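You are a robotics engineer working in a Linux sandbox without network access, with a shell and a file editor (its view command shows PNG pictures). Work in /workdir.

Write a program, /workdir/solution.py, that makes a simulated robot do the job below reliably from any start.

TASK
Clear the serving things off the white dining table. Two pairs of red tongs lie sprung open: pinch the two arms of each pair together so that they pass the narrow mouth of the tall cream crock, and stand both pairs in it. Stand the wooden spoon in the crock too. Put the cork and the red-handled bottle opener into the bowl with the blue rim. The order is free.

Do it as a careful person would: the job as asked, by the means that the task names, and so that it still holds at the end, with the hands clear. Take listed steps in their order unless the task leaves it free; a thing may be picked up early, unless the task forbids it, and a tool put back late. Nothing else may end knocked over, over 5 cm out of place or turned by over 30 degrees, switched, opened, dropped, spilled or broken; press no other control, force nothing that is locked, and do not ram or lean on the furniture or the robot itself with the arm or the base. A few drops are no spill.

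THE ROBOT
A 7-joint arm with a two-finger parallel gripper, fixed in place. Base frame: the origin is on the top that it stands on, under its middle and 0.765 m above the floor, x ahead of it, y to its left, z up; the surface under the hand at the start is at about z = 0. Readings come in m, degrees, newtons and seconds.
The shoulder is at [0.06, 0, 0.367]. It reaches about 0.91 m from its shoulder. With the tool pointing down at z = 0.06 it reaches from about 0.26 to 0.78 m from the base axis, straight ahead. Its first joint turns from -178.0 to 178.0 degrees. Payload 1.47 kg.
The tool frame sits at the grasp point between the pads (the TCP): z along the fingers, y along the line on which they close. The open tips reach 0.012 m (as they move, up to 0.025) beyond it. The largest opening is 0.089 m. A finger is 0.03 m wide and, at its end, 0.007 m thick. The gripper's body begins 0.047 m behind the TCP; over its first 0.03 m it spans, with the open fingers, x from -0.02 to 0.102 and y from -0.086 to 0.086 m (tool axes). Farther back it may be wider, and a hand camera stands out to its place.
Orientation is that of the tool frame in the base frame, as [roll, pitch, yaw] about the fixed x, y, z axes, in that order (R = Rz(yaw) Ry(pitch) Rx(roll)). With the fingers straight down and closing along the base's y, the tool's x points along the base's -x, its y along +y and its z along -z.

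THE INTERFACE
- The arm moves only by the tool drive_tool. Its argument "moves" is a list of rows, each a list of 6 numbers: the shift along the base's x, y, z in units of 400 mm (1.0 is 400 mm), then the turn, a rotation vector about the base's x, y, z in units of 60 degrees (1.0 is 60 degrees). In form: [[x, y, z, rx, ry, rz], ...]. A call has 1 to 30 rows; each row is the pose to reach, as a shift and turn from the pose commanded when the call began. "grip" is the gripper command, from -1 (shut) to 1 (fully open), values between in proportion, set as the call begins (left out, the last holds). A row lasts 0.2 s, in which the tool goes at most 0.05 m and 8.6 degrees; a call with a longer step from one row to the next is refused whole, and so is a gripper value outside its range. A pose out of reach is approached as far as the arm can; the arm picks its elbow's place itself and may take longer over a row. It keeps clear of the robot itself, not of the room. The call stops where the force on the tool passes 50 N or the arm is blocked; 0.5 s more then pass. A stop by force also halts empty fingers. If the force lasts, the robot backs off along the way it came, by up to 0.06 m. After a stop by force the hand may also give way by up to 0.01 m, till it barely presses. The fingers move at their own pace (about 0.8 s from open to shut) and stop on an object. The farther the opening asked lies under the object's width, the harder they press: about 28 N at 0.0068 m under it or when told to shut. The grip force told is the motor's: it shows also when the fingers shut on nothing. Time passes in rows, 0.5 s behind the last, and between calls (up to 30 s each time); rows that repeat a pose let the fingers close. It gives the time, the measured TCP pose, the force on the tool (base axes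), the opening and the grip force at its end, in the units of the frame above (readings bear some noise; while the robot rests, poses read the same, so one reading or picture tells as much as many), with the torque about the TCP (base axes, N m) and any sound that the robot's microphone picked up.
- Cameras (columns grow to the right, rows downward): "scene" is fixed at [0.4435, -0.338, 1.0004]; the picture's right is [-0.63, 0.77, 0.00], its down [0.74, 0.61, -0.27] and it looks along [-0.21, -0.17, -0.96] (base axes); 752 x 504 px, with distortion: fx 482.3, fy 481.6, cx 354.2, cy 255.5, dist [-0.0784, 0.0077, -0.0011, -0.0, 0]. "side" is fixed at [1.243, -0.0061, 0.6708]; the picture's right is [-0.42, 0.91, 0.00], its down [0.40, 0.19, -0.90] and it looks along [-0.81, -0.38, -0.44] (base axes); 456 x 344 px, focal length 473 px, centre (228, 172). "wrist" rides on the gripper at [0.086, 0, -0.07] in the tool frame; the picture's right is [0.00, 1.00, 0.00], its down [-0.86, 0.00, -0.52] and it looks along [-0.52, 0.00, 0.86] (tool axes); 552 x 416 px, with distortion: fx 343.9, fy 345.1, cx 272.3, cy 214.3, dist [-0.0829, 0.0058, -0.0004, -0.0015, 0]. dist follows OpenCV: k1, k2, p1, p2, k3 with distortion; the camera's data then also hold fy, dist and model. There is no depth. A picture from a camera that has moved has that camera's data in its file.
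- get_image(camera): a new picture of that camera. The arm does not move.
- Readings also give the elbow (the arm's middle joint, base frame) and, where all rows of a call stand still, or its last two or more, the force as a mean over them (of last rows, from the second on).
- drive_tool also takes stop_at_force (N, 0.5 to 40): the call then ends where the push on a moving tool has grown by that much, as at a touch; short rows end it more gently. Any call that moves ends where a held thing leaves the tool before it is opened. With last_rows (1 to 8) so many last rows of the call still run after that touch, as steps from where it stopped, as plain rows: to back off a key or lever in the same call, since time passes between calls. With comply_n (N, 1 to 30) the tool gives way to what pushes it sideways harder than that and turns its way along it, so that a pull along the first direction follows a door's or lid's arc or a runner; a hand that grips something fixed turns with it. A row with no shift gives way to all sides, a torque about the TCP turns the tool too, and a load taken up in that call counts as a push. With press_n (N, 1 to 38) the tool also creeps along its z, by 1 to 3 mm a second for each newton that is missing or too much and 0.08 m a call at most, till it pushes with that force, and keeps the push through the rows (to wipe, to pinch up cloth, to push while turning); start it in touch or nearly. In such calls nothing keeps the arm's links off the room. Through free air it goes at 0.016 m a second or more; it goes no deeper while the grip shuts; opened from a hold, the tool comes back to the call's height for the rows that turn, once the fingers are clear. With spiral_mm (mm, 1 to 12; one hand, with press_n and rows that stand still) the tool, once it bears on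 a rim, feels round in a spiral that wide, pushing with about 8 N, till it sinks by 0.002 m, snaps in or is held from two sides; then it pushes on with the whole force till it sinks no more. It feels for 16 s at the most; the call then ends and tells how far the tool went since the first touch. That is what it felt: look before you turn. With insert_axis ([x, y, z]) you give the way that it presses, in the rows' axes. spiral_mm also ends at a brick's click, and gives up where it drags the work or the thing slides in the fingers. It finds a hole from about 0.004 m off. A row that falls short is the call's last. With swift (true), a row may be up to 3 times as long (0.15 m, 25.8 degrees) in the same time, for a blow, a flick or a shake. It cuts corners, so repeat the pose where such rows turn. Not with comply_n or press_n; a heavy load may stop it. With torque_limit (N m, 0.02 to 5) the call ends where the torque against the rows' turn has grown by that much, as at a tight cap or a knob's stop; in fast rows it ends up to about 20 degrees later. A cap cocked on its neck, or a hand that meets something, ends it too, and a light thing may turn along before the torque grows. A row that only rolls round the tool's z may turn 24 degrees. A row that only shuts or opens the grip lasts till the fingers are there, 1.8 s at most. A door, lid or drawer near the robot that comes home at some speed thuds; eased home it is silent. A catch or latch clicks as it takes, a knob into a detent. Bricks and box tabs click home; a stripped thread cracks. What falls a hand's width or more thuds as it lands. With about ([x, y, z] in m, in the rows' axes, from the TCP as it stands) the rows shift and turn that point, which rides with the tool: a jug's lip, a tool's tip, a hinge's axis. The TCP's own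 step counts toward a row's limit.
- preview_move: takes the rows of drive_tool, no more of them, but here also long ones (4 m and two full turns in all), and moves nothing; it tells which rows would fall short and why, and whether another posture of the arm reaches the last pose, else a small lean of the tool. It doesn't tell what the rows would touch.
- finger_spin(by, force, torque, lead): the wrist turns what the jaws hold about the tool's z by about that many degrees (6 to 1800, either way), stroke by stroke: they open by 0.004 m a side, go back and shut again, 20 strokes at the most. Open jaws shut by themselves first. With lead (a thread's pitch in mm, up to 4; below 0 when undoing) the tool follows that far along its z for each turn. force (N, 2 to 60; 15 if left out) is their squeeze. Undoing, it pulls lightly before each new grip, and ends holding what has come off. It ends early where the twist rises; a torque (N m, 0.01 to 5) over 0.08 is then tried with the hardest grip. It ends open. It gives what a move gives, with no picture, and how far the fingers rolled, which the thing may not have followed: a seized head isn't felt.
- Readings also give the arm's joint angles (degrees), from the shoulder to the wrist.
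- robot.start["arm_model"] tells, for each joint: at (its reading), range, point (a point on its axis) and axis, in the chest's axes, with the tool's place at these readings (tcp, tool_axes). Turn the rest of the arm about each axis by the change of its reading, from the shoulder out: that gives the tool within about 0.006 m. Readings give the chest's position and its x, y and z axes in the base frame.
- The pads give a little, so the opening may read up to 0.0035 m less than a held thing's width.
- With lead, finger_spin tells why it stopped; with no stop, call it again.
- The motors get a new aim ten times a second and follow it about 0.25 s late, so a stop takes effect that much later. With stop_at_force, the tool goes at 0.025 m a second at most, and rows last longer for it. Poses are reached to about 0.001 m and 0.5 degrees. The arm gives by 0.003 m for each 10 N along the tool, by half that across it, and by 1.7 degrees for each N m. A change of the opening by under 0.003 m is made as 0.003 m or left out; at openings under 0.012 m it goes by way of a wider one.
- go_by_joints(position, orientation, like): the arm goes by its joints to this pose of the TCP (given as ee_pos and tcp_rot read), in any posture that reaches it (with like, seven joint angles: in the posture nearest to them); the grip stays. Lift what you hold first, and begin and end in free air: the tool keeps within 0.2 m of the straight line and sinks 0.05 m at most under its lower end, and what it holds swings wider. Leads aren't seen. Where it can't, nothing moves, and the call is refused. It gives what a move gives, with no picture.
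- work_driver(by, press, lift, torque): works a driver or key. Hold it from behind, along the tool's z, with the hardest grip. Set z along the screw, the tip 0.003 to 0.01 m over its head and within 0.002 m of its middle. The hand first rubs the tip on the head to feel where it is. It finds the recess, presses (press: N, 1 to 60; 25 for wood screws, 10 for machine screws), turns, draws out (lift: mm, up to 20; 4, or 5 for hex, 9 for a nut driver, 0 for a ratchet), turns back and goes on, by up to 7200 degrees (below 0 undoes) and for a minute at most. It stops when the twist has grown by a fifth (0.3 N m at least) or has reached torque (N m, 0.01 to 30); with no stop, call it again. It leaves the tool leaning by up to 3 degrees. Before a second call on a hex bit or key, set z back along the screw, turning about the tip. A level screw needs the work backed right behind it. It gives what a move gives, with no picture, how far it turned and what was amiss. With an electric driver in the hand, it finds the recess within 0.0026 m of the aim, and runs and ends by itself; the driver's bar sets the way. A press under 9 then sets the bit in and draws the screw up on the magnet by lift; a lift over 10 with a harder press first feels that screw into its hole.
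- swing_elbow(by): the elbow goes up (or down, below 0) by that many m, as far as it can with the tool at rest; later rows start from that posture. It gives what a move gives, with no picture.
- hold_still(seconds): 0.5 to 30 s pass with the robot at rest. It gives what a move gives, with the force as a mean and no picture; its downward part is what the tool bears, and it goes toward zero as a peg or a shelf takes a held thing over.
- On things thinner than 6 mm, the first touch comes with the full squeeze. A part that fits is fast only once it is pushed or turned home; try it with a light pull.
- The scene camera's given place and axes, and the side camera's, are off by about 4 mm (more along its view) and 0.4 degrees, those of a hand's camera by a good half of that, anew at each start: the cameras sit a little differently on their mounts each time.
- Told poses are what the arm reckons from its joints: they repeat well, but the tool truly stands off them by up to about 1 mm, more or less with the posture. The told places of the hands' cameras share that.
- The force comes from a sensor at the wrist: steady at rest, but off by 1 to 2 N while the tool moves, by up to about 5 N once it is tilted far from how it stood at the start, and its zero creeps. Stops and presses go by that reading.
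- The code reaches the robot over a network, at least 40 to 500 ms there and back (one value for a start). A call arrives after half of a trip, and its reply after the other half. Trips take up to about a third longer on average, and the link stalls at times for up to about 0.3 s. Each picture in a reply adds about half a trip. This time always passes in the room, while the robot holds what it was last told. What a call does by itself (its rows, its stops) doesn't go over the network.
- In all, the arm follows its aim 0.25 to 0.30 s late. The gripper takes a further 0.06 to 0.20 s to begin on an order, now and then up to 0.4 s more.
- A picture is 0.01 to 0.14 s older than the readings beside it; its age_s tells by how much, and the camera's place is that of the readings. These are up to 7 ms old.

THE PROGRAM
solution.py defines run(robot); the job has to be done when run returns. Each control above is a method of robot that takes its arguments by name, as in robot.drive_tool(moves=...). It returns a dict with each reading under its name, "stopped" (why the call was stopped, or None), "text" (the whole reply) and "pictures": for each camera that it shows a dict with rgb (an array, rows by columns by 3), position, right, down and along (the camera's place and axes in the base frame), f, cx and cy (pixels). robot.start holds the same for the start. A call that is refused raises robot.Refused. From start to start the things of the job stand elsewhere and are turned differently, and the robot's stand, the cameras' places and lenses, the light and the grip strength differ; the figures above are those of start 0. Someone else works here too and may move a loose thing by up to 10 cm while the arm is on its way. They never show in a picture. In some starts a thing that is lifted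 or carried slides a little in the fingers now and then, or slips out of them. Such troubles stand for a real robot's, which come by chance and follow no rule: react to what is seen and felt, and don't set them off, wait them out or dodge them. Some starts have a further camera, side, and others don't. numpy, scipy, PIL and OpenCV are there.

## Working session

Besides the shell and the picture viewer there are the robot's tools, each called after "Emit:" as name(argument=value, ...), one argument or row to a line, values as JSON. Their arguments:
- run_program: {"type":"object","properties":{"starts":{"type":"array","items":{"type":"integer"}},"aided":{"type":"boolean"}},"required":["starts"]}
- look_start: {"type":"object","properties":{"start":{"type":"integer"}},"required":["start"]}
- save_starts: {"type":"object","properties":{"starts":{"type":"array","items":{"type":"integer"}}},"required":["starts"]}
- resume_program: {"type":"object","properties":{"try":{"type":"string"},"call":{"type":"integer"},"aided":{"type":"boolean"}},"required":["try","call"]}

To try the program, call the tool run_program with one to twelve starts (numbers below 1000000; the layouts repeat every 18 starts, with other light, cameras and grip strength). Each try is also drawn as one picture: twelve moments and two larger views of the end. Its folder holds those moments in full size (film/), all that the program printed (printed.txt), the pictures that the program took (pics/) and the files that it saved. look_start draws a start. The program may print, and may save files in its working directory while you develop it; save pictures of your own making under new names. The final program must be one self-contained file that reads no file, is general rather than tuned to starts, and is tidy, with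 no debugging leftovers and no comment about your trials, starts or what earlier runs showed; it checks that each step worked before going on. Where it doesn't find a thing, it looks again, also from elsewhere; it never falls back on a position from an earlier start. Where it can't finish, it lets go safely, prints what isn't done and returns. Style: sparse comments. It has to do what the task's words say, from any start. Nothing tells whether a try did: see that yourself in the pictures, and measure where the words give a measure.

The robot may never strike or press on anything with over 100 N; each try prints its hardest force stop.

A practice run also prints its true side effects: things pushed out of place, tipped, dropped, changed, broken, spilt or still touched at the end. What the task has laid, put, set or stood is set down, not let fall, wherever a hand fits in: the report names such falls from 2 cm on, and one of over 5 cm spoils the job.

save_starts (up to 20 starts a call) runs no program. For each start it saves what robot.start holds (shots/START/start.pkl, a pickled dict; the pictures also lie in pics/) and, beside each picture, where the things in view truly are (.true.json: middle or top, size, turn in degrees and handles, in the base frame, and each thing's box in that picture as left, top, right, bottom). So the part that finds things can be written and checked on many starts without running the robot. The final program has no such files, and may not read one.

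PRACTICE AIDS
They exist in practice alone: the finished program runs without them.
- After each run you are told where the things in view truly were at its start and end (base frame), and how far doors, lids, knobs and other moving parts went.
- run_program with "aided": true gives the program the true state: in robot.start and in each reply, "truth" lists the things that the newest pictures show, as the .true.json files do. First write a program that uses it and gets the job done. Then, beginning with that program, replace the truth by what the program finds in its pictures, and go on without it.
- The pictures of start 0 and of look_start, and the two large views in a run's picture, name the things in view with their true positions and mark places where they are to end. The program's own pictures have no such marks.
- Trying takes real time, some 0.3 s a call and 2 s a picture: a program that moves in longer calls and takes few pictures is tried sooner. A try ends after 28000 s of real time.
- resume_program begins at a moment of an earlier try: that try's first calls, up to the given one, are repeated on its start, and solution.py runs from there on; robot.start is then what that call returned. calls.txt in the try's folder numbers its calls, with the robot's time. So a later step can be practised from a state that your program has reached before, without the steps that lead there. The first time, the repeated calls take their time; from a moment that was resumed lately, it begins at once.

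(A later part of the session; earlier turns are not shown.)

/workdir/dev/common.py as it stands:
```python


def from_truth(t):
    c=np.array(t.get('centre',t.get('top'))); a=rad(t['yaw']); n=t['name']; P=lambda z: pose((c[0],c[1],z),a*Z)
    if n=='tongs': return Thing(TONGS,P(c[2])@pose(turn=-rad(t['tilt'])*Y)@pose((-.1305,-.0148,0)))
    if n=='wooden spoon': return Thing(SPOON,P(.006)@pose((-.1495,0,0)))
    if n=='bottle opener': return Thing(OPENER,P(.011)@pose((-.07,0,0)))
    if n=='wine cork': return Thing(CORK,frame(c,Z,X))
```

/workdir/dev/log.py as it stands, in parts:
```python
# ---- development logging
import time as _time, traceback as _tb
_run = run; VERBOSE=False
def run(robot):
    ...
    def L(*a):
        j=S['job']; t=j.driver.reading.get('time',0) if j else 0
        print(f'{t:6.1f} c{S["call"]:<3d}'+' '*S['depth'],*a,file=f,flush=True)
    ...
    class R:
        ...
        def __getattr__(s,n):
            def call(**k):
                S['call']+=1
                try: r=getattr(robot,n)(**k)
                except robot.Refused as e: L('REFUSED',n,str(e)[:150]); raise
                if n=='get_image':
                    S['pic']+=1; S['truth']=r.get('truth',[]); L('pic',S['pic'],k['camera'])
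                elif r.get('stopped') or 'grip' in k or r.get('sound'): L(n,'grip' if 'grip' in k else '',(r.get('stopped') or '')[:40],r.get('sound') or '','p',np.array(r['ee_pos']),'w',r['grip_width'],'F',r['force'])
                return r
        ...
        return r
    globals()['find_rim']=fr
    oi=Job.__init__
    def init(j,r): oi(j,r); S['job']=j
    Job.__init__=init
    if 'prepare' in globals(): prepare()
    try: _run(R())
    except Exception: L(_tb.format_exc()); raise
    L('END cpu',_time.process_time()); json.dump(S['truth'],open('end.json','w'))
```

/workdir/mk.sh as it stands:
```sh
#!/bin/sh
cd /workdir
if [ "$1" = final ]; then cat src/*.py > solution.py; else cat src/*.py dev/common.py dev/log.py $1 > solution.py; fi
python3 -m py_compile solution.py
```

Emit:
run_program(
  starts=[200,201,204,213,216,217,221,223,224,226,228,233],
)

```text
start 200: the program ran to its end; ended at 488 s after 216 calls; force stops 0; side effects: none; picture: runs/025_start200/film.png
truly, at the start (base frame, m): wine cork middle [0.462, -0.721, 0.022], turned 51.0 degrees; breakfast bowl middle [0.219, -0.813, 0.033], turned 135.0 degrees; bottle opener middle [0.064, -0.601, 0.012], turned 135.0 degrees; wooden spoon middle [0.219, -0.615, 0.008], turned -135.0 degrees; crock top [0.402, -0.581, 0.005], turned 55.0 degrees; tongs middle [0.446, -0.381, 0.013], turned -135.0 degrees; tongs middle [0.318, -0.339, 0.015], turned -135.0 degrees; tied bouquet middle [0.028, -0.368, 0.214], turned 135.0 degrees; utensil crock middle [0.402, -0.581, 0.101], turned 55.0 degrees; glass vase middle [0.028, -0.368, 0.118], turned 135.0 degrees
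truly, at the end (base frame, m): wine cork middle [0.197, -0.798, 0.03], turned -29.0 degrees; breakfast bowl middle [0.217, -0.811, 0.033], turned 136.0 degrees; bottle opener middle [0.211, -0.835, 0.05], turned -104.0 degrees; wooden spoon middle [0.404, -0.599, 0.15], turned 52.0 degrees; tongs middle [0.389, -0.588, 0.14], turned 83.0 degrees; tongs middle [0.39, -0.563, 0.141], turned 19.0 degrees; tied bouquet middle [0.028, -0.368, 0.214], turned 135.0 degrees; glass vase middle [0.028, -0.368, 0.118], turned 135.0 degrees
truly, parts that move: remote channel button slides from 0 (shut) to 2 (open) mm: -0 at the start, -0 to -0 on the way, -0 at the end; remote power button slides from 0 (shut) to 2 (open) mm: -0 at the start, -0 to -0 on the way, -0 at the end
All done.

start 201: the program ran to its end; ended at 514 s after 229 calls; force stops 0; side effects: none; picture: runs/025_start201/film.png
truly, at the start (base frame, m): wine cork middle [0.64, 0.013, 0.022], turned -147.0 degrees; breakfast bowl middle [0.68, -0.42, 0.033], turned 180.0 degrees; bottle opener middle [0.42, -0.38, 0.012], turned 180.0 degrees; wooden spoon middle [0.54, -0.28, 0.008], turned -90.0 degrees; tongs middle [0.535, 0.045, 0.013], turned -90.0 degrees; tongs middle [0.415, -0.015, 0.015], turned -90.0 degrees; tied bouquet middle [0.23, -0.24, 0.214], turned 180.0 degrees; glass vase middle [0.23, -0.24, 0.118], turned 180.0 degrees
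truly, at the end (base frame, m): wine cork middle [0.7, -0.416, 0.018], turned -167.0 degrees; breakfast bowl middle [0.682, -0.42, 0.033], turned -178.0 degrees; bottle opener middle [0.677, -0.448, 0.051], turned -85.0 degrees; wooden spoon middle [0.725, -0.082, 0.153], turned -50.0 degrees; tongs middle [0.683, -0.109, 0.141], turned -14.0 degrees; tongs middle [0.7, -0.122, 0.14], turned 150.0 degrees
truly, parts that move: remote channel button slides from 0 (shut) to 2 (open) mm: -0 at the start, -0 to -0 on the way, -0 at the end; remote power button slides from 0 (shut) to 2 (open) mm: -0 at the start, -0 to -0 on the way, -0 at the end
looking round: the arm cannot get there
looking round: the arm cannot get there
looking round: the arm cannot get there
looking round: the arm cannot get there
looking round: the arm cannot get there
looking round: the arm cannot get there
looking round: the arm cannot get there
looking round: the arm cannot get there
looking round: the arm cannot get there
looking round: the arm cannot get there
looking round: the arm cannot get there
looking round: the arm cannot get there
looking round: the arm cannot get there
looking round: the arm cannot get there
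looking round: the arm cannot get there
looking round: the arm cannot get there
looking round: the arm cannot get there
looking round: the arm cannot get there
looking round: the arm cannot get there
looking round: the arm cannot get there
looking round: the arm cannot get there
looking round: the arm cannot get there
looking round: the arm cannot get there
looking round: the arm cannot get there
looking round: the arm cannot get there
looking round: the arm cannot get there
looking round: the arm cannot get there
looking round: the arm cannot get there
looking round: the arm cannot get there
looking round: the arm cannot get there
looking round: the arm cannot get there
looking round: the arm cannot get there
looking round: the arm cannot get there
looking round: the arm cannot get there
looking round: the arm cannot get there
All done.

start 204: the program ran to its end; ended at 549 s after 267 calls; force stops 0; side effects: none; picture: runs/025_start204/film.png
truly, at the start (base frame, m): wine cork middle [0.445, -0.711, 0.022], turned 71.0 degrees; breakfast bowl middle [0.184, -0.778, 0.033], turned 135.0 degrees; bottle opener middle [0.028, -0.566, 0.012], turned 135.0 degrees; wooden spoon middle [0.184, -0.58, 0.008], turned -135.0 degrees; crock top [0.354, -0.636, 0.005], turned 135.0 degrees; tongs middle [0.434, -0.514, 0.015], turned 135.0 degrees; tongs middle [0.283, -0.304, 0.015], turned -135.0 degrees; tied bouquet middle [-0.007, -0.332, 0.214], turned 135.0 degrees; glass vase middle [-0.007, -0.332, 0.118], turned 135.0 degrees
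truly, at the end (base frame, m): wine cork middle [0.157, -0.769, 0.029], turned 35.0 degrees; breakfast bowl middle [0.179, -0.777, 0.033], turned 134.0 degrees; bottle opener middle [0.171, -0.799, 0.049], turned -105.0 degrees; wooden spoon middle [0.378, -0.654, 0.154], turned -151.0 degrees; tongs middle [0.337, -0.625, 0.142], turned -81.0 degrees; tongs middle [0.337, -0.646, 0.141], turned 113.0 degrees; tied bouquet middle [-0.007, -0.332, 0.214], turned 135.0 degrees
truly, parts that move: remote channel button slides from 0 (shut) to 2 (open) mm: -0 at the start, -0 to -0 on the way, -0 at the end; remote power button slides from 0 (shut) to 2 (open) mm: -0 at the start, -0 to -0 on the way, -0 at the end
wooden spoon: it slipped out of the fingers
All done.

start 213: the program did not end by itself; ended at 30 s after 15 calls; force stops 0; side effects: none; picture: runs/025_start213/film.png
truly, at the start (base frame, m): wine cork middle [0.489, -0.571, 0.022], turned -121.0 degrees; breakfast bowl middle [0.148, -0.742, 0.033], turned 135.0 degrees; bottle opener middle [-0.007, -0.53, 0.012], turned 135.0 degrees; wooden spoon middle [0.148, -0.544, 0.008], turned -135.0 degrees; crock top [0.339, -0.535, 0.005], turned 109.0 degrees; tongs middle [0.375, -0.311, 0.013], turned -135.0 degrees; tongs middle [0.198, -0.309, 0.015], turned 47.0 degrees; utensil crock middle [0.339, -0.535, 0.101], turned 109.0 degrees; tied bouquet middle [-0.042, -0.297, 0.214], turned 135.0 degrees; television remote middle [0.552, -0.453, 0.009], turned -160.0 degrees; remote channel button middle [0.558, -0.471, 0.022], slid to -0.0 (shut 0.0, open 0.002); glass vase middle [-0.042, -0.297, 0.118], turned 135.0 degrees; remote power button middle [0.572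, -0.509, 0.022], slid to -0.0 (shut 0.0, open 0.002)
truly, at the end (base frame, m): wine cork middle [0.489, -0.571, 0.022], turned -121.0 degrees; breakfast bowl middle [0.148, -0.742, 0.033], turned 135.0 degrees; bottle opener middle [-0.007, -0.53, 0.012], turned 135.0 degrees; wooden spoon middle [0.148, -0.544, 0.008], turned -135.0 degrees; crock top [0.339, -0.535, 0.005], turned 109.0 degrees; tongs middle [0.375, -0.311, 0.013], turned -135.0 degrees; tongs middle [0.198, -0.309, 0.015], turned 47.0 degrees; tied bouquet middle [-0.042, -0.297, 0.214], turned 135.0 degrees
truly, parts that move: remote channel button slides from 0 (shut) to 2 (open) mm: -0 at the start, -0 to -0 on the way, -0 at the end; remote power button slides from 0 (shut) to 2 (open) mm: -0 at the start, -0 to -0 on the way, -0 at the end

start 216: the program ran to its end; ended at 428 s after 162 calls; force stops 0; side effects: none; picture: runs/025_start216/film.png
truly, at the start (base frame, m): wine cork middle [0.552, -0.615, 0.022], turned 37.0 degrees; breakfast bowl middle [0.219, -0.813, 0.033], turned 135.0 degrees; bottle opener middle [0.064, -0.601, 0.012], turned 135.0 degrees; wooden spoon middle [0.219, -0.615, 0.008], turned -135.0 degrees; tongs middle [0.446, -0.381, 0.013], turned -135.0 degrees; tongs middle [0.276, -0.388, 0.015], turned -131.0 degrees; tied bouquet middle [0.028, -0.368, 0.214], turned 135.0 degrees; glass vase middle [0.028, -0.368, 0.118], turned 135.0 degrees
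truly, at the end (base frame, m): wine cork middle [0.204, -0.79, 0.036], turned 25.0 degrees; breakfast bowl middle [0.219, -0.813, 0.033], turned 135.0 degrees; bottle opener middle [0.212, -0.836, 0.05], turned -104.0 degrees; wooden spoon middle [0.469, -0.687, 0.15], turned 42.0 degrees; tongs middle [0.456, -0.676, 0.14], turned 119.0 degrees; tongs middle [0.446, -0.653, 0.14], turned 12.0 degrees
truly, parts that move: remote power button slides from 0 (shut) to 2 (open) mm: -0 at the start, -0 to -0 on the way, -0 at the end; remote channel button slides from 0 (shut) to 2 (open) mm: -0 at the start, -0 to -0 on the way, -0 at the end
All done.

start 217: the program ran to its end; ended at 386 s after 161 calls; force stops 0; side effects: none; picture: runs/025_start217/film.png
truly, at the start (base frame, m): wine cork middle [0.394, -0.429, 0.022], turned 47.0 degrees; breakfast bowl middle [0.184, -0.778, 0.033], turned 135.0 degrees; bottle opener middle [0.028, -0.566, 0.012], turned 135.0 degrees; wooden spoon middle [0.184, -0.58, 0.008], turned -135.0 degrees; crock top [0.456, -0.622, 0.005], turned -77.0 degrees; tongs middle [0.41, -0.346, 0.013], turned -135.0 degrees; tongs middle [0.283, -0.304, 0.015], turned -135.0 degrees; television remote middle [0.587, -0.488, 0.009], turned -160.0 degrees; remote channel button middle [0.594, -0.507, 0.022], slid to -0.0 (shut 0.0, open 0.002); utensil crock middle [0.456, -0.622, 0.101], turned -77.0 degrees; remote power button middle [0.607, -0.544, 0.022], slid to -0.0 (shut 0.0, open 0.002)
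truly, at the end (base frame, m): wine cork middle [0.166, -0.767, 0.029], turned 13.0 degrees; breakfast bowl middle [0.184, -0.778, 0.033], turned 135.0 degrees; bottle opener middle [0.173, -0.799, 0.05], turned -121.0 degrees; wooden spoon middle [0.477, -0.633, 0.153], turned 175.0 degrees; tongs middle [0.444, -0.606, 0.142], turned -156.0 degrees; tongs middle [0.449, -0.628, 0.142], turned 138.0 degrees; tied bouquet middle [-0.007, -0.332, 0.214], turned 135.0 degrees; glass vase middle [-0.007, -0.332, 0.118], turned 135.0 degrees
truly, parts that move: remote channel button slides from 0 (shut) to 2 (open) mm: -0 at the start, -0 to -0 on the way, -0 at the end; remote power button slides from 0 (shut) to 2 (open) mm: -0 at the start, -0 to -0 on the way, -0 at the end
wooden spoon: it slipped out of the fingers
All done.

start 221: the program ran to its end; ended at 439 s after 202 calls; force stops 0; side effects: none; picture: runs/025_start221/film.png
truly, at the start (base frame, m): wine cork middle [0.32, -0.464, 0.022], turned -2.0 degrees; breakfast bowl middle [0.148, -0.742, 0.033], turned 135.0 degrees; bottle opener middle [-0.007, -0.53, 0.012], turned 135.0 degrees; wooden spoon middle [0.148, -0.544, 0.008], turned -135.0 degrees; tongs middle [0.375, -0.311, 0.013], turned -135.0 degrees; tongs middle [0.247, -0.268, 0.015], turned -135.0 degrees; utensil crock middle [0.396, -0.537, 0.101], turned -139.0 degrees; tied bouquet middle [-0.042, -0.297, 0.214], turned 135.0 degrees; glass vase middle [-0.042, -0.297, 0.118], turned 135.0 degrees; remote channel button middle [0.558, -0.471, 0.022], slid to -0.0 (shut 0.0, open 0.002); television remote middle [0.552, -0.453, 0.009], turned -160.0 degrees; remote power button middle [0.572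, -0.509, 0.022], slid to -0.0 (shut 0.0, open 0.002)
truly, at the end (base frame, m): wine cork middle [0.131, -0.724, 0.032], turned -32.0 degrees; breakfast bowl middle [0.147, -0.74, 0.033], turned 135.0 degrees; bottle opener middle [0.131, -0.759, 0.05], turned -136.0 degrees; wooden spoon middle [0.409, -0.554, 0.15], turned 173.0 degrees; tongs middle [0.394, -0.553, 0.142], turned 149.0 degrees; tongs middle [0.39, -0.519, 0.143], turned -171.0 degrees; tied bouquet middle [-0.042, -0.297, 0.214], turned 135.0 degrees
truly, parts that move: remote channel button slides from 0 (shut) to 2 (open) mm: -0 at the start, -0 to -0 on the way, -0 at the end; remote power button slides from 0 (shut) to 2 (open) mm: -0 at the start, -0 to -0 on the way, -0 at the end
bottle opener: it slipped out of the fingers
wooden spoon: it slipped out of the fingers
tongs: it slipped out of the fingers
All done.

start 223: the program ran to its end; ended at 331 s after 148 calls; force stops 0; side effects: none; picture: runs/025_start223/film.png
truly, at the start (base frame, m): wine cork middle [0.434, -0.444, 0.022], turned 13.0 degrees; breakfast bowl middle [0.184, -0.778, 0.033], turned 135.0 degrees; bottle opener middle [0.028, -0.566, 0.012], turned 135.0 degrees; wooden spoon middle [0.184, -0.58, 0.008], turned -135.0 degrees; crock top [0.475, -0.574, 0.005], turned -59.0 degrees; tongs middle [0.41, -0.346, 0.013], turned -135.0 degrees; tongs middle [0.283, -0.304, 0.015], turned -135.0 degrees; tied bouquet middle [-0.007, -0.332, 0.214], turned 135.0 degrees; glass vase middle [-0.007, -0.332, 0.118], turned 135.0 degrees
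truly, at the end (base frame, m): wine cork middle [0.16, -0.763, 0.029], turned -25.0 degrees; breakfast bowl middle [0.18, -0.774, 0.033], turned 137.0 degrees; bottle opener middle [0.167, -0.795, 0.05], turned -119.0 degrees; wooden spoon middle [0.506, -0.577, 0.154], turned -17.0 degrees; crock top [0.476, -0.575, 0.005], turned -58.0 degrees; tongs middle [0.464, -0.561, 0.142], turned -114.0 degrees; tongs middle [0.466, -0.591, 0.141], turned 114.0 degrees; tied bouquet middle [-0.007, -0.332, 0.214], turned 135.0 degrees
truly, parts that move: remote channel button slides from 0 (shut) to 2 (open) mm: -0 at the start, -0 to -0 on the way, -0 at the end; remote power button slides from 0 (shut) to 2 (open) mm: -0 at the start, -0 to -0 on the way, -0 at the end
All done.

start 224: the program ran to its end; ended at 386 s after 154 calls; force stops 0; side effects: none; picture: runs/025_start224/film.png
truly, at the start (base frame, m): wine cork middle [0.494, -0.482, 0.022], turned 85.0 degrees; breakfast bowl middle [0.219, -0.813, 0.033], turned 135.0 degrees; bottle opener middle [0.064, -0.601, 0.012], turned 135.0 degrees; wooden spoon middle [0.219, -0.615, 0.008], turned -135.0 degrees; tongs middle [0.446, -0.381, 0.013], turned -135.0 degrees; tongs middle [0.285, -0.399, 0.015], turned -153.0 degrees; tied bouquet middle [0.028, -0.368, 0.214], turned 135.0 degrees
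truly, at the end (base frame, m): wine cork middle [0.22, -0.789, 0.029], turned 50.0 degrees; breakfast bowl middle [0.22, -0.811, 0.033], turned 136.0 degrees; bottle opener middle [0.242, -0.803, 0.054], turned -152.0 degrees; wooden spoon middle [0.429, -0.608, 0.152], turned 149.0 degrees; tongs middle [0.401, -0.571, 0.141], turned -70.0 degrees; tongs middle [0.4, -0.597, 0.14], turned 99.0 degrees; tied bouquet middle [0.028, -0.368, 0.214], turned 135.0 degrees; glass vase middle [0.028, -0.368, 0.118], turned 135.0 degrees
truly, parts that move: remote channel button slides from 0 (shut) to 2 (open) mm: -0 at the start, -0 to -0 on the way, -0 at the end; remote power button slides from 0 (shut) to 2 (open) mm: -0 at the start, -0 to -0 on the way, -0 at the end
All done.

start 226: the program ran to its end; ended at 401 s after 146 calls; force stops 0; side effects: bottle opener was dropped, not set down; bottle opener was let fall 7 cm into its place; picture: runs/025_start226/film.png
truly, at the start (base frame, m): wine cork middle [0.421, -0.413, 0.022], turned -103.0 degrees; breakfast bowl middle [0.148, -0.742, 0.033], turned 135.0 degrees; bottle opener middle [-0.007, -0.53, 0.012], turned 135.0 degrees; wooden spoon middle [0.148, -0.544, 0.008], turned -135.0 degrees; crock top [0.404, -0.598, 0.005], turned -46.0 degrees; tongs middle [0.375, -0.311, 0.013], turned -135.0 degrees; tongs middle [0.247, -0.268, 0.015], turned -135.0 degrees; utensil crock middle [0.404, -0.598, 0.101], turned -46.0 degrees; remote channel button middle [0.558, -0.471, 0.022], slid to -0.0 (shut 0.0, open 0.002); television remote middle [0.552, -0.453, 0.009], turned -160.0 degrees; remote power button middle [0.572, -0.509, 0.022], slid to -0.0 (shut 0.0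, open 0.002); tied bouquet middle [-0.042, -0.297, 0.214], turned 135.0 degrees
truly, at the end (base frame, m): wine cork middle [0.143, -0.721, 0.032], turned -122.0 degrees; breakfast bowl middle [0.149, -0.742, 0.033], turned 135.0 degrees; bottle opener middle [0.126, -0.755, 0.05], turned -155.0 degrees; wooden spoon middle [0.423, -0.617, 0.153], turned 150.0 degrees; tongs middle [0.391, -0.585, 0.14], turned 12.0 degrees; tongs middle [0.392, -0.607, 0.14], turned 102.0 degrees; tied bouquet middle [-0.042, -0.297, 0.214], turned 135.0 degrees; glass vase middle [-0.042, -0.297, 0.118], turned 135.0 degrees
truly, parts that move: remote channel button slides from 0 (shut) to 2 (open) mm: -0 at the start, -0 to -0 on the way, -0 at the end; remote power button slides from 0 (shut) to 2 (open) mm: -0 at the start, -0 to -0 on the way, -0 at the end
bottle opener: it slipped out of the fingers
cork: it slipped out of the fingers
All done.

start 228: the program ran to its end; ended at 429 s after 173 calls; force stops 0; side effects: none; picture: runs/025_start228/film.png
truly, at the start (base frame, m): wine cork middle [0.409, -0.564, 0.022], turned -79.0 degrees; breakfast bowl middle [0.184, -0.778, 0.033], turned 135.0 degrees; bottle opener middle [0.028, -0.566, 0.012], turned 135.0 degrees; wooden spoon middle [0.184, -0.58, 0.008], turned -135.0 degrees; tongs middle [0.41, -0.346, 0.013], turned -135.0 degrees; tongs middle [0.283, -0.304, 0.015], turned -135.0 degrees; utensil crock middle [0.354, -0.636, 0.101], turned 135.0 degrees; tied bouquet middle [-0.007, -0.332, 0.214], turned 135.0 degrees; television remote middle [0.587, -0.488, 0.009], turned -160.0 degrees; remote channel button middle [0.594, -0.507, 0.022], slid to -0.0 (shut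 0.0, open 0.002); glass vase middle [-0.007, -0.332, 0.118], turned 135.0 degrees; remote power button middle [0.607, -0.544, 0.022], slid to -0.0 (shut 0.0, open 0.002)
truly, at the end (base frame, m): wine cork middle [0.161, -0.772, 0.029], turned -135.0 degrees; breakfast bowl middle [0.184, -0.778, 0.033], turned 135.0 degrees; bottle opener middle [0.177, -0.805, 0.051], turned -111.0 degrees; wooden spoon middle [0.367, -0.656, 0.152], turned 150.0 degrees; tongs middle [0.335, -0.622, 0.14], turned 7.0 degrees; tongs middle [0.337, -0.645, 0.14], turned 98.0 degrees; tied bouquet middle [-0.007, -0.332, 0.214], turned 135.0 degrees; glass vase middle [-0.007, -0.332, 0.118], turned 135.0 degrees
truly, parts that move: remote channel button slides from 0 (shut) to 2 (open) mm: -0 at the start, -0 to -0 on the way, -0 at the end; remote power button slides from 0 (shut) to 2 (open) mm: -0 at the start, -0 to -0 on the way, -0 at the end
cork: it is not where it was seen
All done.

start 233: the program ran to its end; ended at 357 s after 154 calls; force stops 0; side effects: none; picture: runs/025_start233/film.png
truly, at the start (base frame, m): wine cork middle [0.405, -0.538, 0.022], turned 145.0 degrees; breakfast bowl middle [0.184, -0.778, 0.033], turned 135.0 degrees; bottle opener middle [0.028, -0.566, 0.012], turned 135.0 degrees; wooden spoon middle [0.184, -0.58, 0.008], turned -135.0 degrees; crock top [0.515, -0.655, 0.005], turned -87.0 degrees; tongs middle [0.41, -0.346, 0.013], turned -135.0 degrees; tongs middle [0.283, -0.304, 0.015], turned -135.0 degrees
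truly, at the end (base frame, m): wine cork middle [0.167, -0.757, 0.029], turned 100.0 degrees; breakfast bowl middle [0.181, -0.775, 0.033], turned 134.0 degrees; bottle opener middle [0.16, -0.793, 0.051], turned -139.0 degrees; wooden spoon middle [0.533, -0.674, 0.153], turned 151.0 degrees; tongs middle [0.504, -0.666, 0.141], turned 119.0 degrees; tongs middle [0.499, -0.645, 0.141], turned 21.0 degrees
truly, parts that move: remote power button slides from 0 (shut) to 2 (open) mm: -0 at the start, -0 to -0 on the way, -0 at the end; remote channel button slides from 0 (shut) to 2 (open) mm: -0 at the start, -0 to -0 on the way, -0 at the end
All done.
```

```bash
cd /workdir && ls runs/025_start213; cat runs/025_start213/printed.txt; cat runs/025_start213/calls.txt; free -m; for s in 204 217 221 226; do echo == $s; cat runs/025_start$s/printed.txt; done; sed -n 14,60p runs/025_start226/calls.txt | tr '\n' ';'
```

```text
calls.txt
film
film.png
pics
printed.txt
solution.py
1 3.1 s drive_tool
2 3.4 s get_image
3 5.8 s drive_tool
4 6.1 s get_image
5 16.1 s drive_tool
6 17.5 s drive_tool
7 17.7 s get_image
8 21.4 s drive_tool
9 22.8 s drive_tool
10 23.1 s get_image
11 25.1 s go_by_joints
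12 26.7 s go_by_joints
13 28.2 s go_by_joints
14 29.6 s go_by_joints
15 29.9 s get_image
               total        used        free      shared  buff/cache   available
Mem:            3984         344        3615          13         248        3640
Swap:              0           0           0
== 204
wooden spoon: it slipped out of the fingers
All done.
== 217
wooden spoon: it slipped out of the fingers
All done.
== 221
bottle opener: it slipped out of the fingers
wooden spoon: it slipped out of the fingers
tongs: it slipped out of the fingers
All done.
== 226
bottle opener: it slipped out of the fingers
cork: it slipped out of the fingers
All done.
14 29.5 s go_by_joints;15 32.0 s go_by_joints;16 33.7 s go_by_joints;17 35.3 s go_by_joints;18 36.9 s go_by_joints;19 38.5 s go_by_joints;20 40.7 s drive_tool;21 41.4 s get_image;22 44.5 s drive_tool;23 47.2 s drive_tool;24 47.7 s get_image;25 51.2 s drive_tool;26 54.5 s drive_tool;27 61.1 s go_by_joints;28 63.3 s go_by_joints;29 66.0 s go_by_joints;30 67.7 s go_by_joints;31 69.5 s go_by_joints;32 71.1 s go_by_joints;33 71.5 s get_image;34 89.3 s drive_tool;35 91.6 s drive_tool;36 92.0 s get_image;37 94.6 s drive_tool;38 97.5 s drive_tool;39 97.8 s get_image;40 100.5 s drive_tool;41 102.7 s drive_tool;42 107.3 s drive_tool;43 107.9 s get_image;44 141.7 s drive_tool;45 144.0 s drive_tool;46 144.4 s get_image;47 147.2 s drive_tool;48 149.8 s drive_tool;49 150.3 s get_image;50 152.7 s drive_tool;51 155.1 s drive_tool;52 159.5 s go_by_joints;53 161.4 s go_by_joints;54 163.1 s go_by_joints;55 163.6 s get_image;56 166.4 s drive_tool;57 170.8 s drive_tool;58 173.6 s drive_tool;59 174.2 s get_image;60 176.2 s drive_tool;
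```

View /workdir/runs/025_start226/film.png

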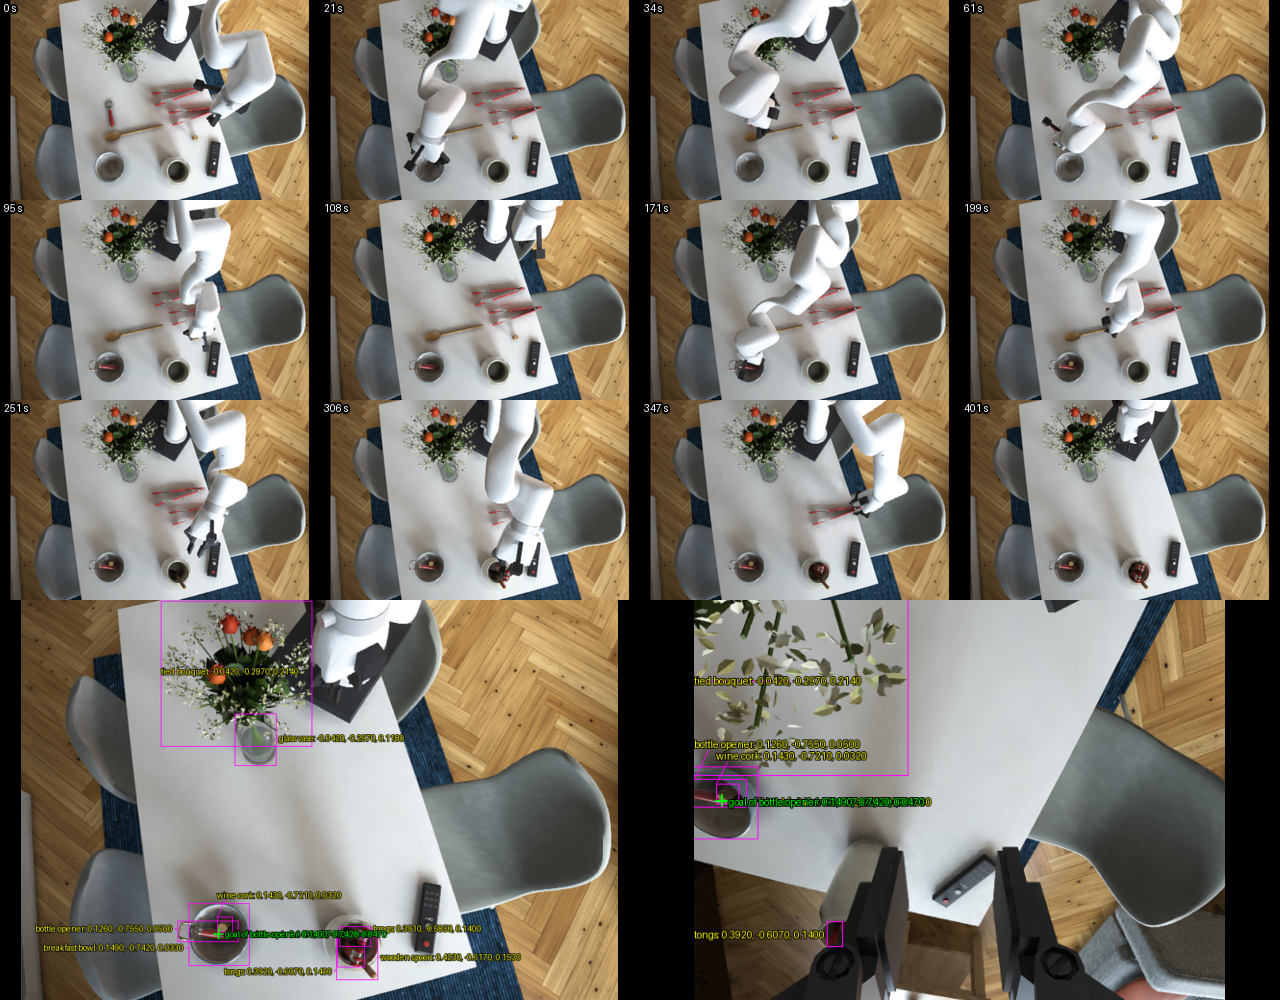

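```bash
cd /workdir && python3 - <<'E'
p='dev/log.py'; s=open(p).read()
s=s.replace("import time as _time, traceback as _tb","import time as _time, traceback as _tb, faulthandler as _fh, resource as _rs")
s=s.replace("""                S['call']+=1
""","""                S['call']+=1; dt=_time.process_time()-S.get('t',0)
                if dt>8: L('SLOW',round(dt),'rssMB',_rs.getrusage(0).ru_maxrss//1024)
                _fh.cancel_dump_traceback_later()
""")
s=s.replace("""                if n=='get_image':
""","""                S['t']=_time.process_time(); _fh.dump_traceback_later(60,repeat=True,file=f)
                if n=='get_image':
""")
s=s.replace("L('END cpu',_time.process_time())","_fh.cancel_dump_traceback_later(); L('END cpu',_time.process_time(),'rssMB',_rs.getrusage(0).ru_maxrss//1024)")
open(p,'w').write(s)
E
./mk.sh; ls -la --time-style=full-iso runs/025_start213 runs/025_start204/printed.txt runs/025_start216/printed.txt runs/025_start201/printed.txt runs/025_start200/printed.txt
```

```text
-rw-r--r-- 1 agent agent   10 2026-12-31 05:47:35.548480125 +0000 runs/025_start200/printed.txt
-rw-r--r-- 1 agent agent 1410 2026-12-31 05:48:31.568482488 +0000 runs/025_start201/printed.txt
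-rw-r--r-- 1 agent agent   54 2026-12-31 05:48:55.672483504 +0000 runs/025_start204/printed.txt
-rw-r--r-- 1 agent agent   10 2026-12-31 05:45:59.204476061 +0000 runs/025_start216/printed.txt

runs/025_start213:
total 1372
drwxr-xr-x  4 agent agent    4096 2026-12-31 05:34:48.436447769 +0000 .
drwxr-xr-x 83 agent agent    4096 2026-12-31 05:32:36.632442210 +0000 ..
-rw-r--r--  1 agent agent     305 1970-01-01 00:00:00.000000000 +0000 calls.txt
drwxr-xr-x  2 agent agent    4096 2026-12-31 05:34:48.241925391 +0000 film
-rw-r--r--  1 agent agent 1296033 1970-01-01 00:00:00.000000000 +0000 film.png
drwxr-xr-x  2 agent agent    4096 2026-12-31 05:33:00.688205083 +0000 pics
-rw-r--r--  1 agent agent       0 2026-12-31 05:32:14.380595821 +0000 printed.txt
-rw-r--r--  1 agent agent   85871 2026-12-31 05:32:14.100023391 +0000 solution.py
```

Emit:
run_program(
  starts=[213,226,221,201,204,217],
  aided=true,
)

```text
start 213: the program ran to its end; ended at 415 s after 180 calls; force stops 0; side effects: none; picture: runs/026_start213/film.png
truly, at the start (base frame, m): wine cork middle [0.489, -0.571, 0.022], turned -121.0 degrees; breakfast bowl middle [0.148, -0.742, 0.033], turned 135.0 degrees; bottle opener middle [-0.007, -0.53, 0.012], turned 135.0 degrees; wooden spoon middle [0.148, -0.544, 0.008], turned -135.0 degrees; crock top [0.339, -0.535, 0.005], turned 109.0 degrees; tongs middle [0.375, -0.311, 0.013], turned -135.0 degrees; tongs middle [0.198, -0.309, 0.015], turned 47.0 degrees; utensil crock middle [0.339, -0.535, 0.101], turned 109.0 degrees; tied bouquet middle [-0.042, -0.297, 0.214], turned 135.0 degrees; television remote middle [0.552, -0.453, 0.009], turned -160.0 degrees; remote channel button middle [0.558, -0.471, 0.022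], slid to -0.0 (shut 0.0, open 0.002); glass vase middle [-0.042, -0.297, 0.118], turned 135.0 degrees; remote power button middle [0.572, -0.509, 0.022], slid to -0.0 (shut 0.0, open 0.002)
truly, at the end (base frame, m): wine cork middle [0.146, -0.719, 0.032], turned -107.0 degrees; breakfast bowl middle [0.148, -0.742, 0.033], turned 135.0 degrees; bottle opener middle [0.141, -0.766, 0.05], turned -122.0 degrees; wooden spoon middle [0.347, -0.558, 0.152], turned 112.0 degrees; tongs middle [0.328, -0.546, 0.14], turned 109.0 degrees; tongs middle [0.32, -0.519, 0.143], turned -21.0 degrees
truly, parts that move: remote channel button slides from 0 (shut) to 2 (open) mm: -0 at the start, -0 to -0 on the way, -0 at the end; remote power button slides from 0 (shut) to 2 (open) mm: -0 at the start, -0 to -0 on the way, -0 at the end
All done.

start 226: the program ran to its end; ended at 359 s after 158 calls; force stops 0; side effects: none; picture: runs/026_start226/film.png
truly, at the start (base frame, m): wine cork middle [0.421, -0.413, 0.022], turned -103.0 degrees; breakfast bowl middle [0.148, -0.742, 0.033], turned 135.0 degrees; bottle opener middle [-0.007, -0.53, 0.012], turned 135.0 degrees; wooden spoon middle [0.148, -0.544, 0.008], turned -135.0 degrees; crock top [0.404, -0.598, 0.005], turned -46.0 degrees; tongs middle [0.375, -0.311, 0.013], turned -135.0 degrees; tongs middle [0.247, -0.268, 0.015], turned -135.0 degrees; utensil crock middle [0.404, -0.598, 0.101], turned -46.0 degrees; remote channel button middle [0.558, -0.471, 0.022], slid to -0.0 (shut 0.0, open 0.002); television remote middle [0.552, -0.453, 0.009], turned -160.0 degrees; remote power button middle [0.572, -0.509, 0.022], slid to -0.0 (shut 0.0, open 0.002);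 tied bouquet middle [-0.042, -0.297, 0.214], turned 135.0 degrees
truly, at the end (base frame, m): wine cork middle [0.14, -0.725, 0.029], turned -150.0 degrees; breakfast bowl middle [0.148, -0.742, 0.033], turned 135.0 degrees; bottle opener middle [0.13, -0.765, 0.051], turned -139.0 degrees; wooden spoon middle [0.422, -0.617, 0.153], turned 146.0 degrees; tongs middle [0.405, -0.582, 0.14], turned -152.0 degrees; tongs middle [0.393, -0.615, 0.14], turned 116.0 degrees; tied bouquet middle [-0.042, -0.297, 0.214], turned 135.0 degrees; glass vase middle [-0.042, -0.297, 0.118], turned 135.0 degrees
truly, parts that move: remote channel button slides from 0 (shut) to 2 (open) mm: -0 at the start, -0 to -0 on the way, -0 at the end; remote power button slides from 0 (shut) to 2 (open) mm: -0 at the start, -0 to -0 on the way, -0 at the end
tongs: it slipped out of the fingers
All done.

start 221: the program ran to its end; ended at 317 s after 151 calls; force stops 0; side effects: none; picture: runs/026_start221/film.png
truly, at the start (base frame, m): wine cork middle [0.32, -0.464, 0.022], turned -2.0 degrees; breakfast bowl middle [0.148, -0.742, 0.033], turned 135.0 degrees; bottle opener middle [-0.007, -0.53, 0.012], turned 135.0 degrees; wooden spoon middle [0.148, -0.544, 0.008], turned -135.0 degrees; tongs middle [0.375, -0.311, 0.013], turned -135.0 degrees; tongs middle [0.247, -0.268, 0.015], turned -135.0 degrees; utensil crock middle [0.396, -0.537, 0.101], turned -139.0 degrees; tied bouquet middle [-0.042, -0.297, 0.214], turned 135.0 degrees; glass vase middle [-0.042, -0.297, 0.118], turned 135.0 degrees; remote channel button middle [0.558, -0.471, 0.022], slid to -0.0 (shut 0.0, open 0.002); television remote middle [0.552, -0.453, 0.009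], turned -160.0 degrees; remote power button middle [0.572, -0.509, 0.022], slid to -0.0 (shut 0.0, open 0.002)
truly, at the end (base frame, m): wine cork middle [0.173, -0.746, 0.033], turned -46.0 degrees; breakfast bowl middle [0.15, -0.742, 0.033], turned 134.0 degrees; bottle opener middle [0.138, -0.764, 0.05], turned -117.0 degrees; wooden spoon middle [0.413, -0.554, 0.15], turned -153.0 degrees; tongs middle [0.384, -0.518, 0.143], turned -95.0 degrees; tongs middle [0.383, -0.537, 0.141], turned 114.0 degrees
truly, parts that move: remote channel button slides from 0 (shut) to 2 (open) mm: -0 at the start, -0 to -0 on the way, -0 at the end; remote power button slides from 0 (shut) to 2 (open) mm: -0 at the start, -0 to -0 on the way, -0 at the end
All done.

start 201: the program ran to its end; ended at 394 s after 168 calls; force stops 0; side effects: none; picture: runs/026_start201/film.png
truly, at the start (base frame, m): wine cork middle [0.64, 0.013, 0.022], turned -147.0 degrees; breakfast bowl middle [0.68, -0.42, 0.033], turned 180.0 degrees; bottle opener middle [0.42, -0.38, 0.012], turned 180.0 degrees; wooden spoon middle [0.54, -0.28, 0.008], turned -90.0 degrees; tongs middle [0.535, 0.045, 0.013], turned -90.0 degrees; tongs middle [0.415, -0.015, 0.015], turned -90.0 degrees; tied bouquet middle [0.23, -0.24, 0.214], turned 180.0 degrees; glass vase middle [0.23, -0.24, 0.118], turned 180.0 degrees
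truly, at the end (base frame, m): wine cork middle [0.698, -0.4, 0.024], turned -160.0 degrees; breakfast bowl middle [0.681, -0.421, 0.033], turned -179.0 degrees; bottle opener middle [0.686, -0.446, 0.051], turned -77.0 degrees; wooden spoon middle [0.723, -0.12, 0.152], turned 100.0 degrees; tongs middle [0.684, -0.107, 0.14], turned 66.0 degrees; tongs middle [0.706, -0.119, 0.14], turned 157.0 degrees; tied bouquet middle [0.23, -0.24, 0.214], turned 180.0 degrees
truly, parts that move: remote channel button slides from 0 (shut) to 2 (open) mm: -0 at the start, -0 to -0 on the way, -0 at the end; remote power button slides from 0 (shut) to 2 (open) mm: -0 at the start, -0 to -0 on the way, -0 at the end
cork: it is not where it was seen
All done.

start 204: the program ran to its end; ended at 624 s after 291 calls; force stops 0; side effects: none; picture: runs/026_start204/film.png
truly, at the start (base frame, m): wine cork middle [0.445, -0.711, 0.022], turned 71.0 degrees; breakfast bowl middle [0.184, -0.778, 0.033], turned 135.0 degrees; bottle opener middle [0.028, -0.566, 0.012], turned 135.0 degrees; wooden spoon middle [0.184, -0.58, 0.008], turned -135.0 degrees; crock top [0.354, -0.636, 0.005], turned 135.0 degrees; tongs middle [0.434, -0.514, 0.015], turned 135.0 degrees; tongs middle [0.283, -0.304, 0.015], turned -135.0 degrees; tied bouquet middle [-0.007, -0.332, 0.214], turned 135.0 degrees; glass vase middle [-0.007, -0.332, 0.118], turned 135.0 degrees
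truly, at the end (base frame, m): wine cork middle [0.171, -0.786, 0.018], turned 17.0 degrees; breakfast bowl middle [0.184, -0.778, 0.033], turned 135.0 degrees; bottle opener middle [0.178, -0.801, 0.05], turned -107.0 degrees; wooden spoon middle [0.372, -0.661, 0.153], turned 139.0 degrees; tongs middle [0.343, -0.629, 0.143], turned -42.0 degrees; tongs middle [0.344, -0.65, 0.14], turned 103.0 degrees
truly, parts that move: remote channel button slides from 0 (shut) to 2 (open) mm: -0 at the start, -0 to -0 on the way, -0 at the end; remote power button slides from 0 (shut) to 2 (open) mm: -0 at the start, -0 to -0 on the way, -0 at the end
looking round: the arm cannot get there
looking round: the arm cannot get there
looking round: the arm cannot get there
looking round: the arm cannot get there
looking round: the arm cannot get there
looking round: the arm cannot get there
looking round: the arm cannot get there
looking round: the arm cannot get there
looking round: the arm cannot get there
looking round: the arm cannot get there
looking round: the arm cannot get there
looking round: the arm cannot get there
looking round: the arm cannot get there
looking round: the arm cannot get there
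looking round: the arm cannot get there
looking round: the arm cannot get there
looking round: the arm cannot get there
looking round: the arm cannot get there
looking round: the arm cannot get there
looking round: the arm cannot get there
looking round: the arm cannot get there
looking round: the arm cannot get there
looking round: the arm cannot get there
looking round: the arm cannot get there
looking round: the arm cannot get there
looking round: the arm cannot get there
looking round: the arm cannot get there
looking round: the arm cannot get there
looking round: the arm cannot get there
looking round: the arm cannot get there
looking round: the arm cannot get there
looking round: the arm cannot get there
All done.

start 217: the program ran to its end; ended at 343 s after 144 calls; force stops 0; side effects: none; picture: runs/026_start217/film.png
truly, at the start (base frame, m): wine cork middle [0.394, -0.429, 0.022], turned 47.0 degrees; breakfast bowl middle [0.184, -0.778, 0.033], turned 135.0 degrees; bottle opener middle [0.028, -0.566, 0.012], turned 135.0 degrees; wooden spoon middle [0.184, -0.58, 0.008], turned -135.0 degrees; crock top [0.456, -0.622, 0.005], turned -77.0 degrees; tongs middle [0.41, -0.346, 0.013], turned -135.0 degrees; tongs middle [0.283, -0.304, 0.015], turned -135.0 degrees; television remote middle [0.587, -0.488, 0.009], turned -160.0 degrees; remote channel button middle [0.594, -0.507, 0.022], slid to -0.0 (shut 0.0, open 0.002); utensil crock middle [0.456, -0.622, 0.101], turned -77.0 degrees; remote power button middle [0.607, -0.544, 0.022], slid to -0.0 (shut 0.0, open 0.002)
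truly, at the end (base frame, m): wine cork middle [0.169, -0.748, 0.025], turned -34.0 degrees; breakfast bowl middle [0.181, -0.775, 0.033], turned 136.0 degrees; bottle opener middle [0.167, -0.796, 0.05], turned -120.0 degrees; wooden spoon middle [0.472, -0.637, 0.15], turned -166.0 degrees; tongs middle [0.441, -0.61, 0.142], turned -129.0 degrees; tongs middle [0.447, -0.631, 0.143], turned 143.0 degrees
truly, parts that move: remote channel button slides from 0 (shut) to 2 (open) mm: -0 at the start, -0 to -0 on the way, -0 at the end; remote power button slides from 0 (shut) to 2 (open) mm: -0 at the start, -0 to -0 on the way, -0 at the end
All done.
```

```bash
cd /workdir && grep -H -E "SLOW|END|Timeout" runs/026_*/log.txt | sed 's/  */ /g'; grep -B6 -A12 "held thing left" runs/026_start226/log.txt | cut -c1-170; grep -m1 -B14 -A6 "peer_at NoWay" runs/026_start204/log.txt | cut -c1-170
```

```text
runs/026_start201/log.txt: 33.0 c18 SLOW 17 rssMB 469
runs/026_start201/log.txt: 99.9 c46 SLOW 8 rssMB 469
runs/026_start201/log.txt: 127.6 c56 SLOW 8 rssMB 471
runs/026_start201/log.txt: 393.4 c168 END cpu 73.421565427 rssMB 496
runs/026_start204/log.txt: 27.0 c15 SLOW 15 rssMB 397
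runs/026_start204/log.txt: 623.0 c291 END cpu 156.659300282 rssMB 441
runs/026_start213/log.txt: 29.6 c16 SLOW 16 rssMB 468
runs/026_start213/log.txt: 414.3 c180 END cpu 74.000294843 rssMB 555
runs/026_start217/log.txt: 30.5 c16 SLOW 14 rssMB 499
runs/026_start217/log.txt: 92.7 c44 SLOW 9 rssMB 518
runs/026_start217/log.txt: 342.5 c144 END cpu 60.470742704 rssMB 536
runs/026_start221/log.txt: 25.8 c13 SLOW 16 rssMB 478
runs/026_start221/log.txt: 81.2 c40 SLOW 8 rssMB 478
runs/026_start221/log.txt: 316.8 c151 END cpu 63.413207843 rssMB 485
runs/026_start226/log.txt: 27.0 c15 SLOW 18 rssMB 476
runs/026_start226/log.txt: 88.4 c42 SLOW 8 rssMB 496
runs/026_start226/log.txt: 358.4 c158 END cpu 72.095332695 rssMB 567
 280.1 c126   lift tongs@[ 0.3723 -0.2893  0.015 ] yaw-134.8 el0.0 .
 280.1 c127    drive_tool grip   p [ 0.4373 -0.2238  0.0308] w 0.0156 F [0.6, 0.5, 0.7]
 284.8 c129    pic 34 wrist
 284.8 c129     in_hand q0.88
 284.8 c129    -> find_grip st[0.0215 0.0025 0.0198] ax[-0.913 -0.009  0.408] cpu2
 284.8 c129  stand_in_crock
 284.8 c130    drive_tool  stopped in row 11: the held thing left t  p [ 0.3436 -0.364   0.2853] w 0.0 F [0.0, -0.2, 0.0]
 290.4 c130    !! go Trouble it slipped out of the fingers
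 290.4 c130   !! stand_in_crock Trouble it slipped out of the fingers
 290.4 c130  !! clear_away Trouble it slipped out of the fingers
 290.4 c130 recover
 290.4 c130  withdraw
 293.4 c131 -> go [-30. -35.   0. 125.   0.  90.  -6.] off[12. -1. -8.  0. -5.  0.  5.] 
 293.4 c132 pic 35 scene
 293.4 c132  -> spot_vessel crock True e[1. 1.] 
 293.4 c132  -> spot_vessel bowl True e[2. 1.] 
 293.4 c132  -> spot_in_bowl bottle opener True 
 293.4 c132  -> spot_in_bowl cork True 
 293.4 c132 -> survey lost [] stood ['wooden spoon', 'tongs'] laid ['bottle opener', 'cork'] clutter 258 | ton e(25,-29,-0d) cpu3
 407.0 c190    drive_tool  stopped in row 13: the force on the tool  p [ 0.3453 -0.3899  0.0259] w 0.0125 F [-0.2, 0.1, 1.1]
 410.4 c190   -> set_down -0.0047 F[-0.2  0.1  1.1] 
 410.4 c191   drive_tool grip   p [ 0.3451 -0.3899  0.0256] w 0.0701 F [-0.1, -0.2, 1.0]
 419.6 c193 -> go [ -70.  -35.    0.  125.    0.   90. -102.] off[-9. -1.  6.  0.  3. -0. -4.] 
 419.6 c194 pic 43 scene
 419.6 c194  -> spot_vessel crock True e[-2. -2.] 
 419.6 c194  -> spot_vessel bowl True e[-1. -1.] 
 419.6 c194  -> spot_in_bowl bottle opener True 
 419.6 c194  -> spot_in_bowl cork True 
 419.6 c194 -> survey lost [] stood ['wooden spoon', 'tongs'] laid ['bottle opener', 'cork'] clutter 225 cpu2
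 419.6 c194 clear_away tongs 0
 419.6 c194  look_for tongs
 419.6 c194   sweep .
 419.6 c194    peer_at [ 0.3457 -0.69    0.    ] .
 419.6 c194     !! peer_at NoWay the arm cannot get there
 419.6 c194    peer_at [ 0.1657 -0.24    0.    ] .
 431.4 c198     -> go [-28. -31.  -3. 150. -30.  81. 130.] off[ 1. -0. -0.  0. -0.  0.  0.] 
 431.4 c199     drive_tool grip   p [ 0.2067 -0.2151  0.3149] w 0.089 F [0.5, -0.3, 1.2]
 433.4 c200     pic 44 wrist
 433.4 c200  take tongs@[ 0.3409 -0.3908  0.015 ] yaw-125.6 el0.0 True . .
 441.6 c203   -> go [-27.  25.  -9. 128. -41.  35. -53.] off[-1.  0.  1. -0. -1.  0.  0.] 
```

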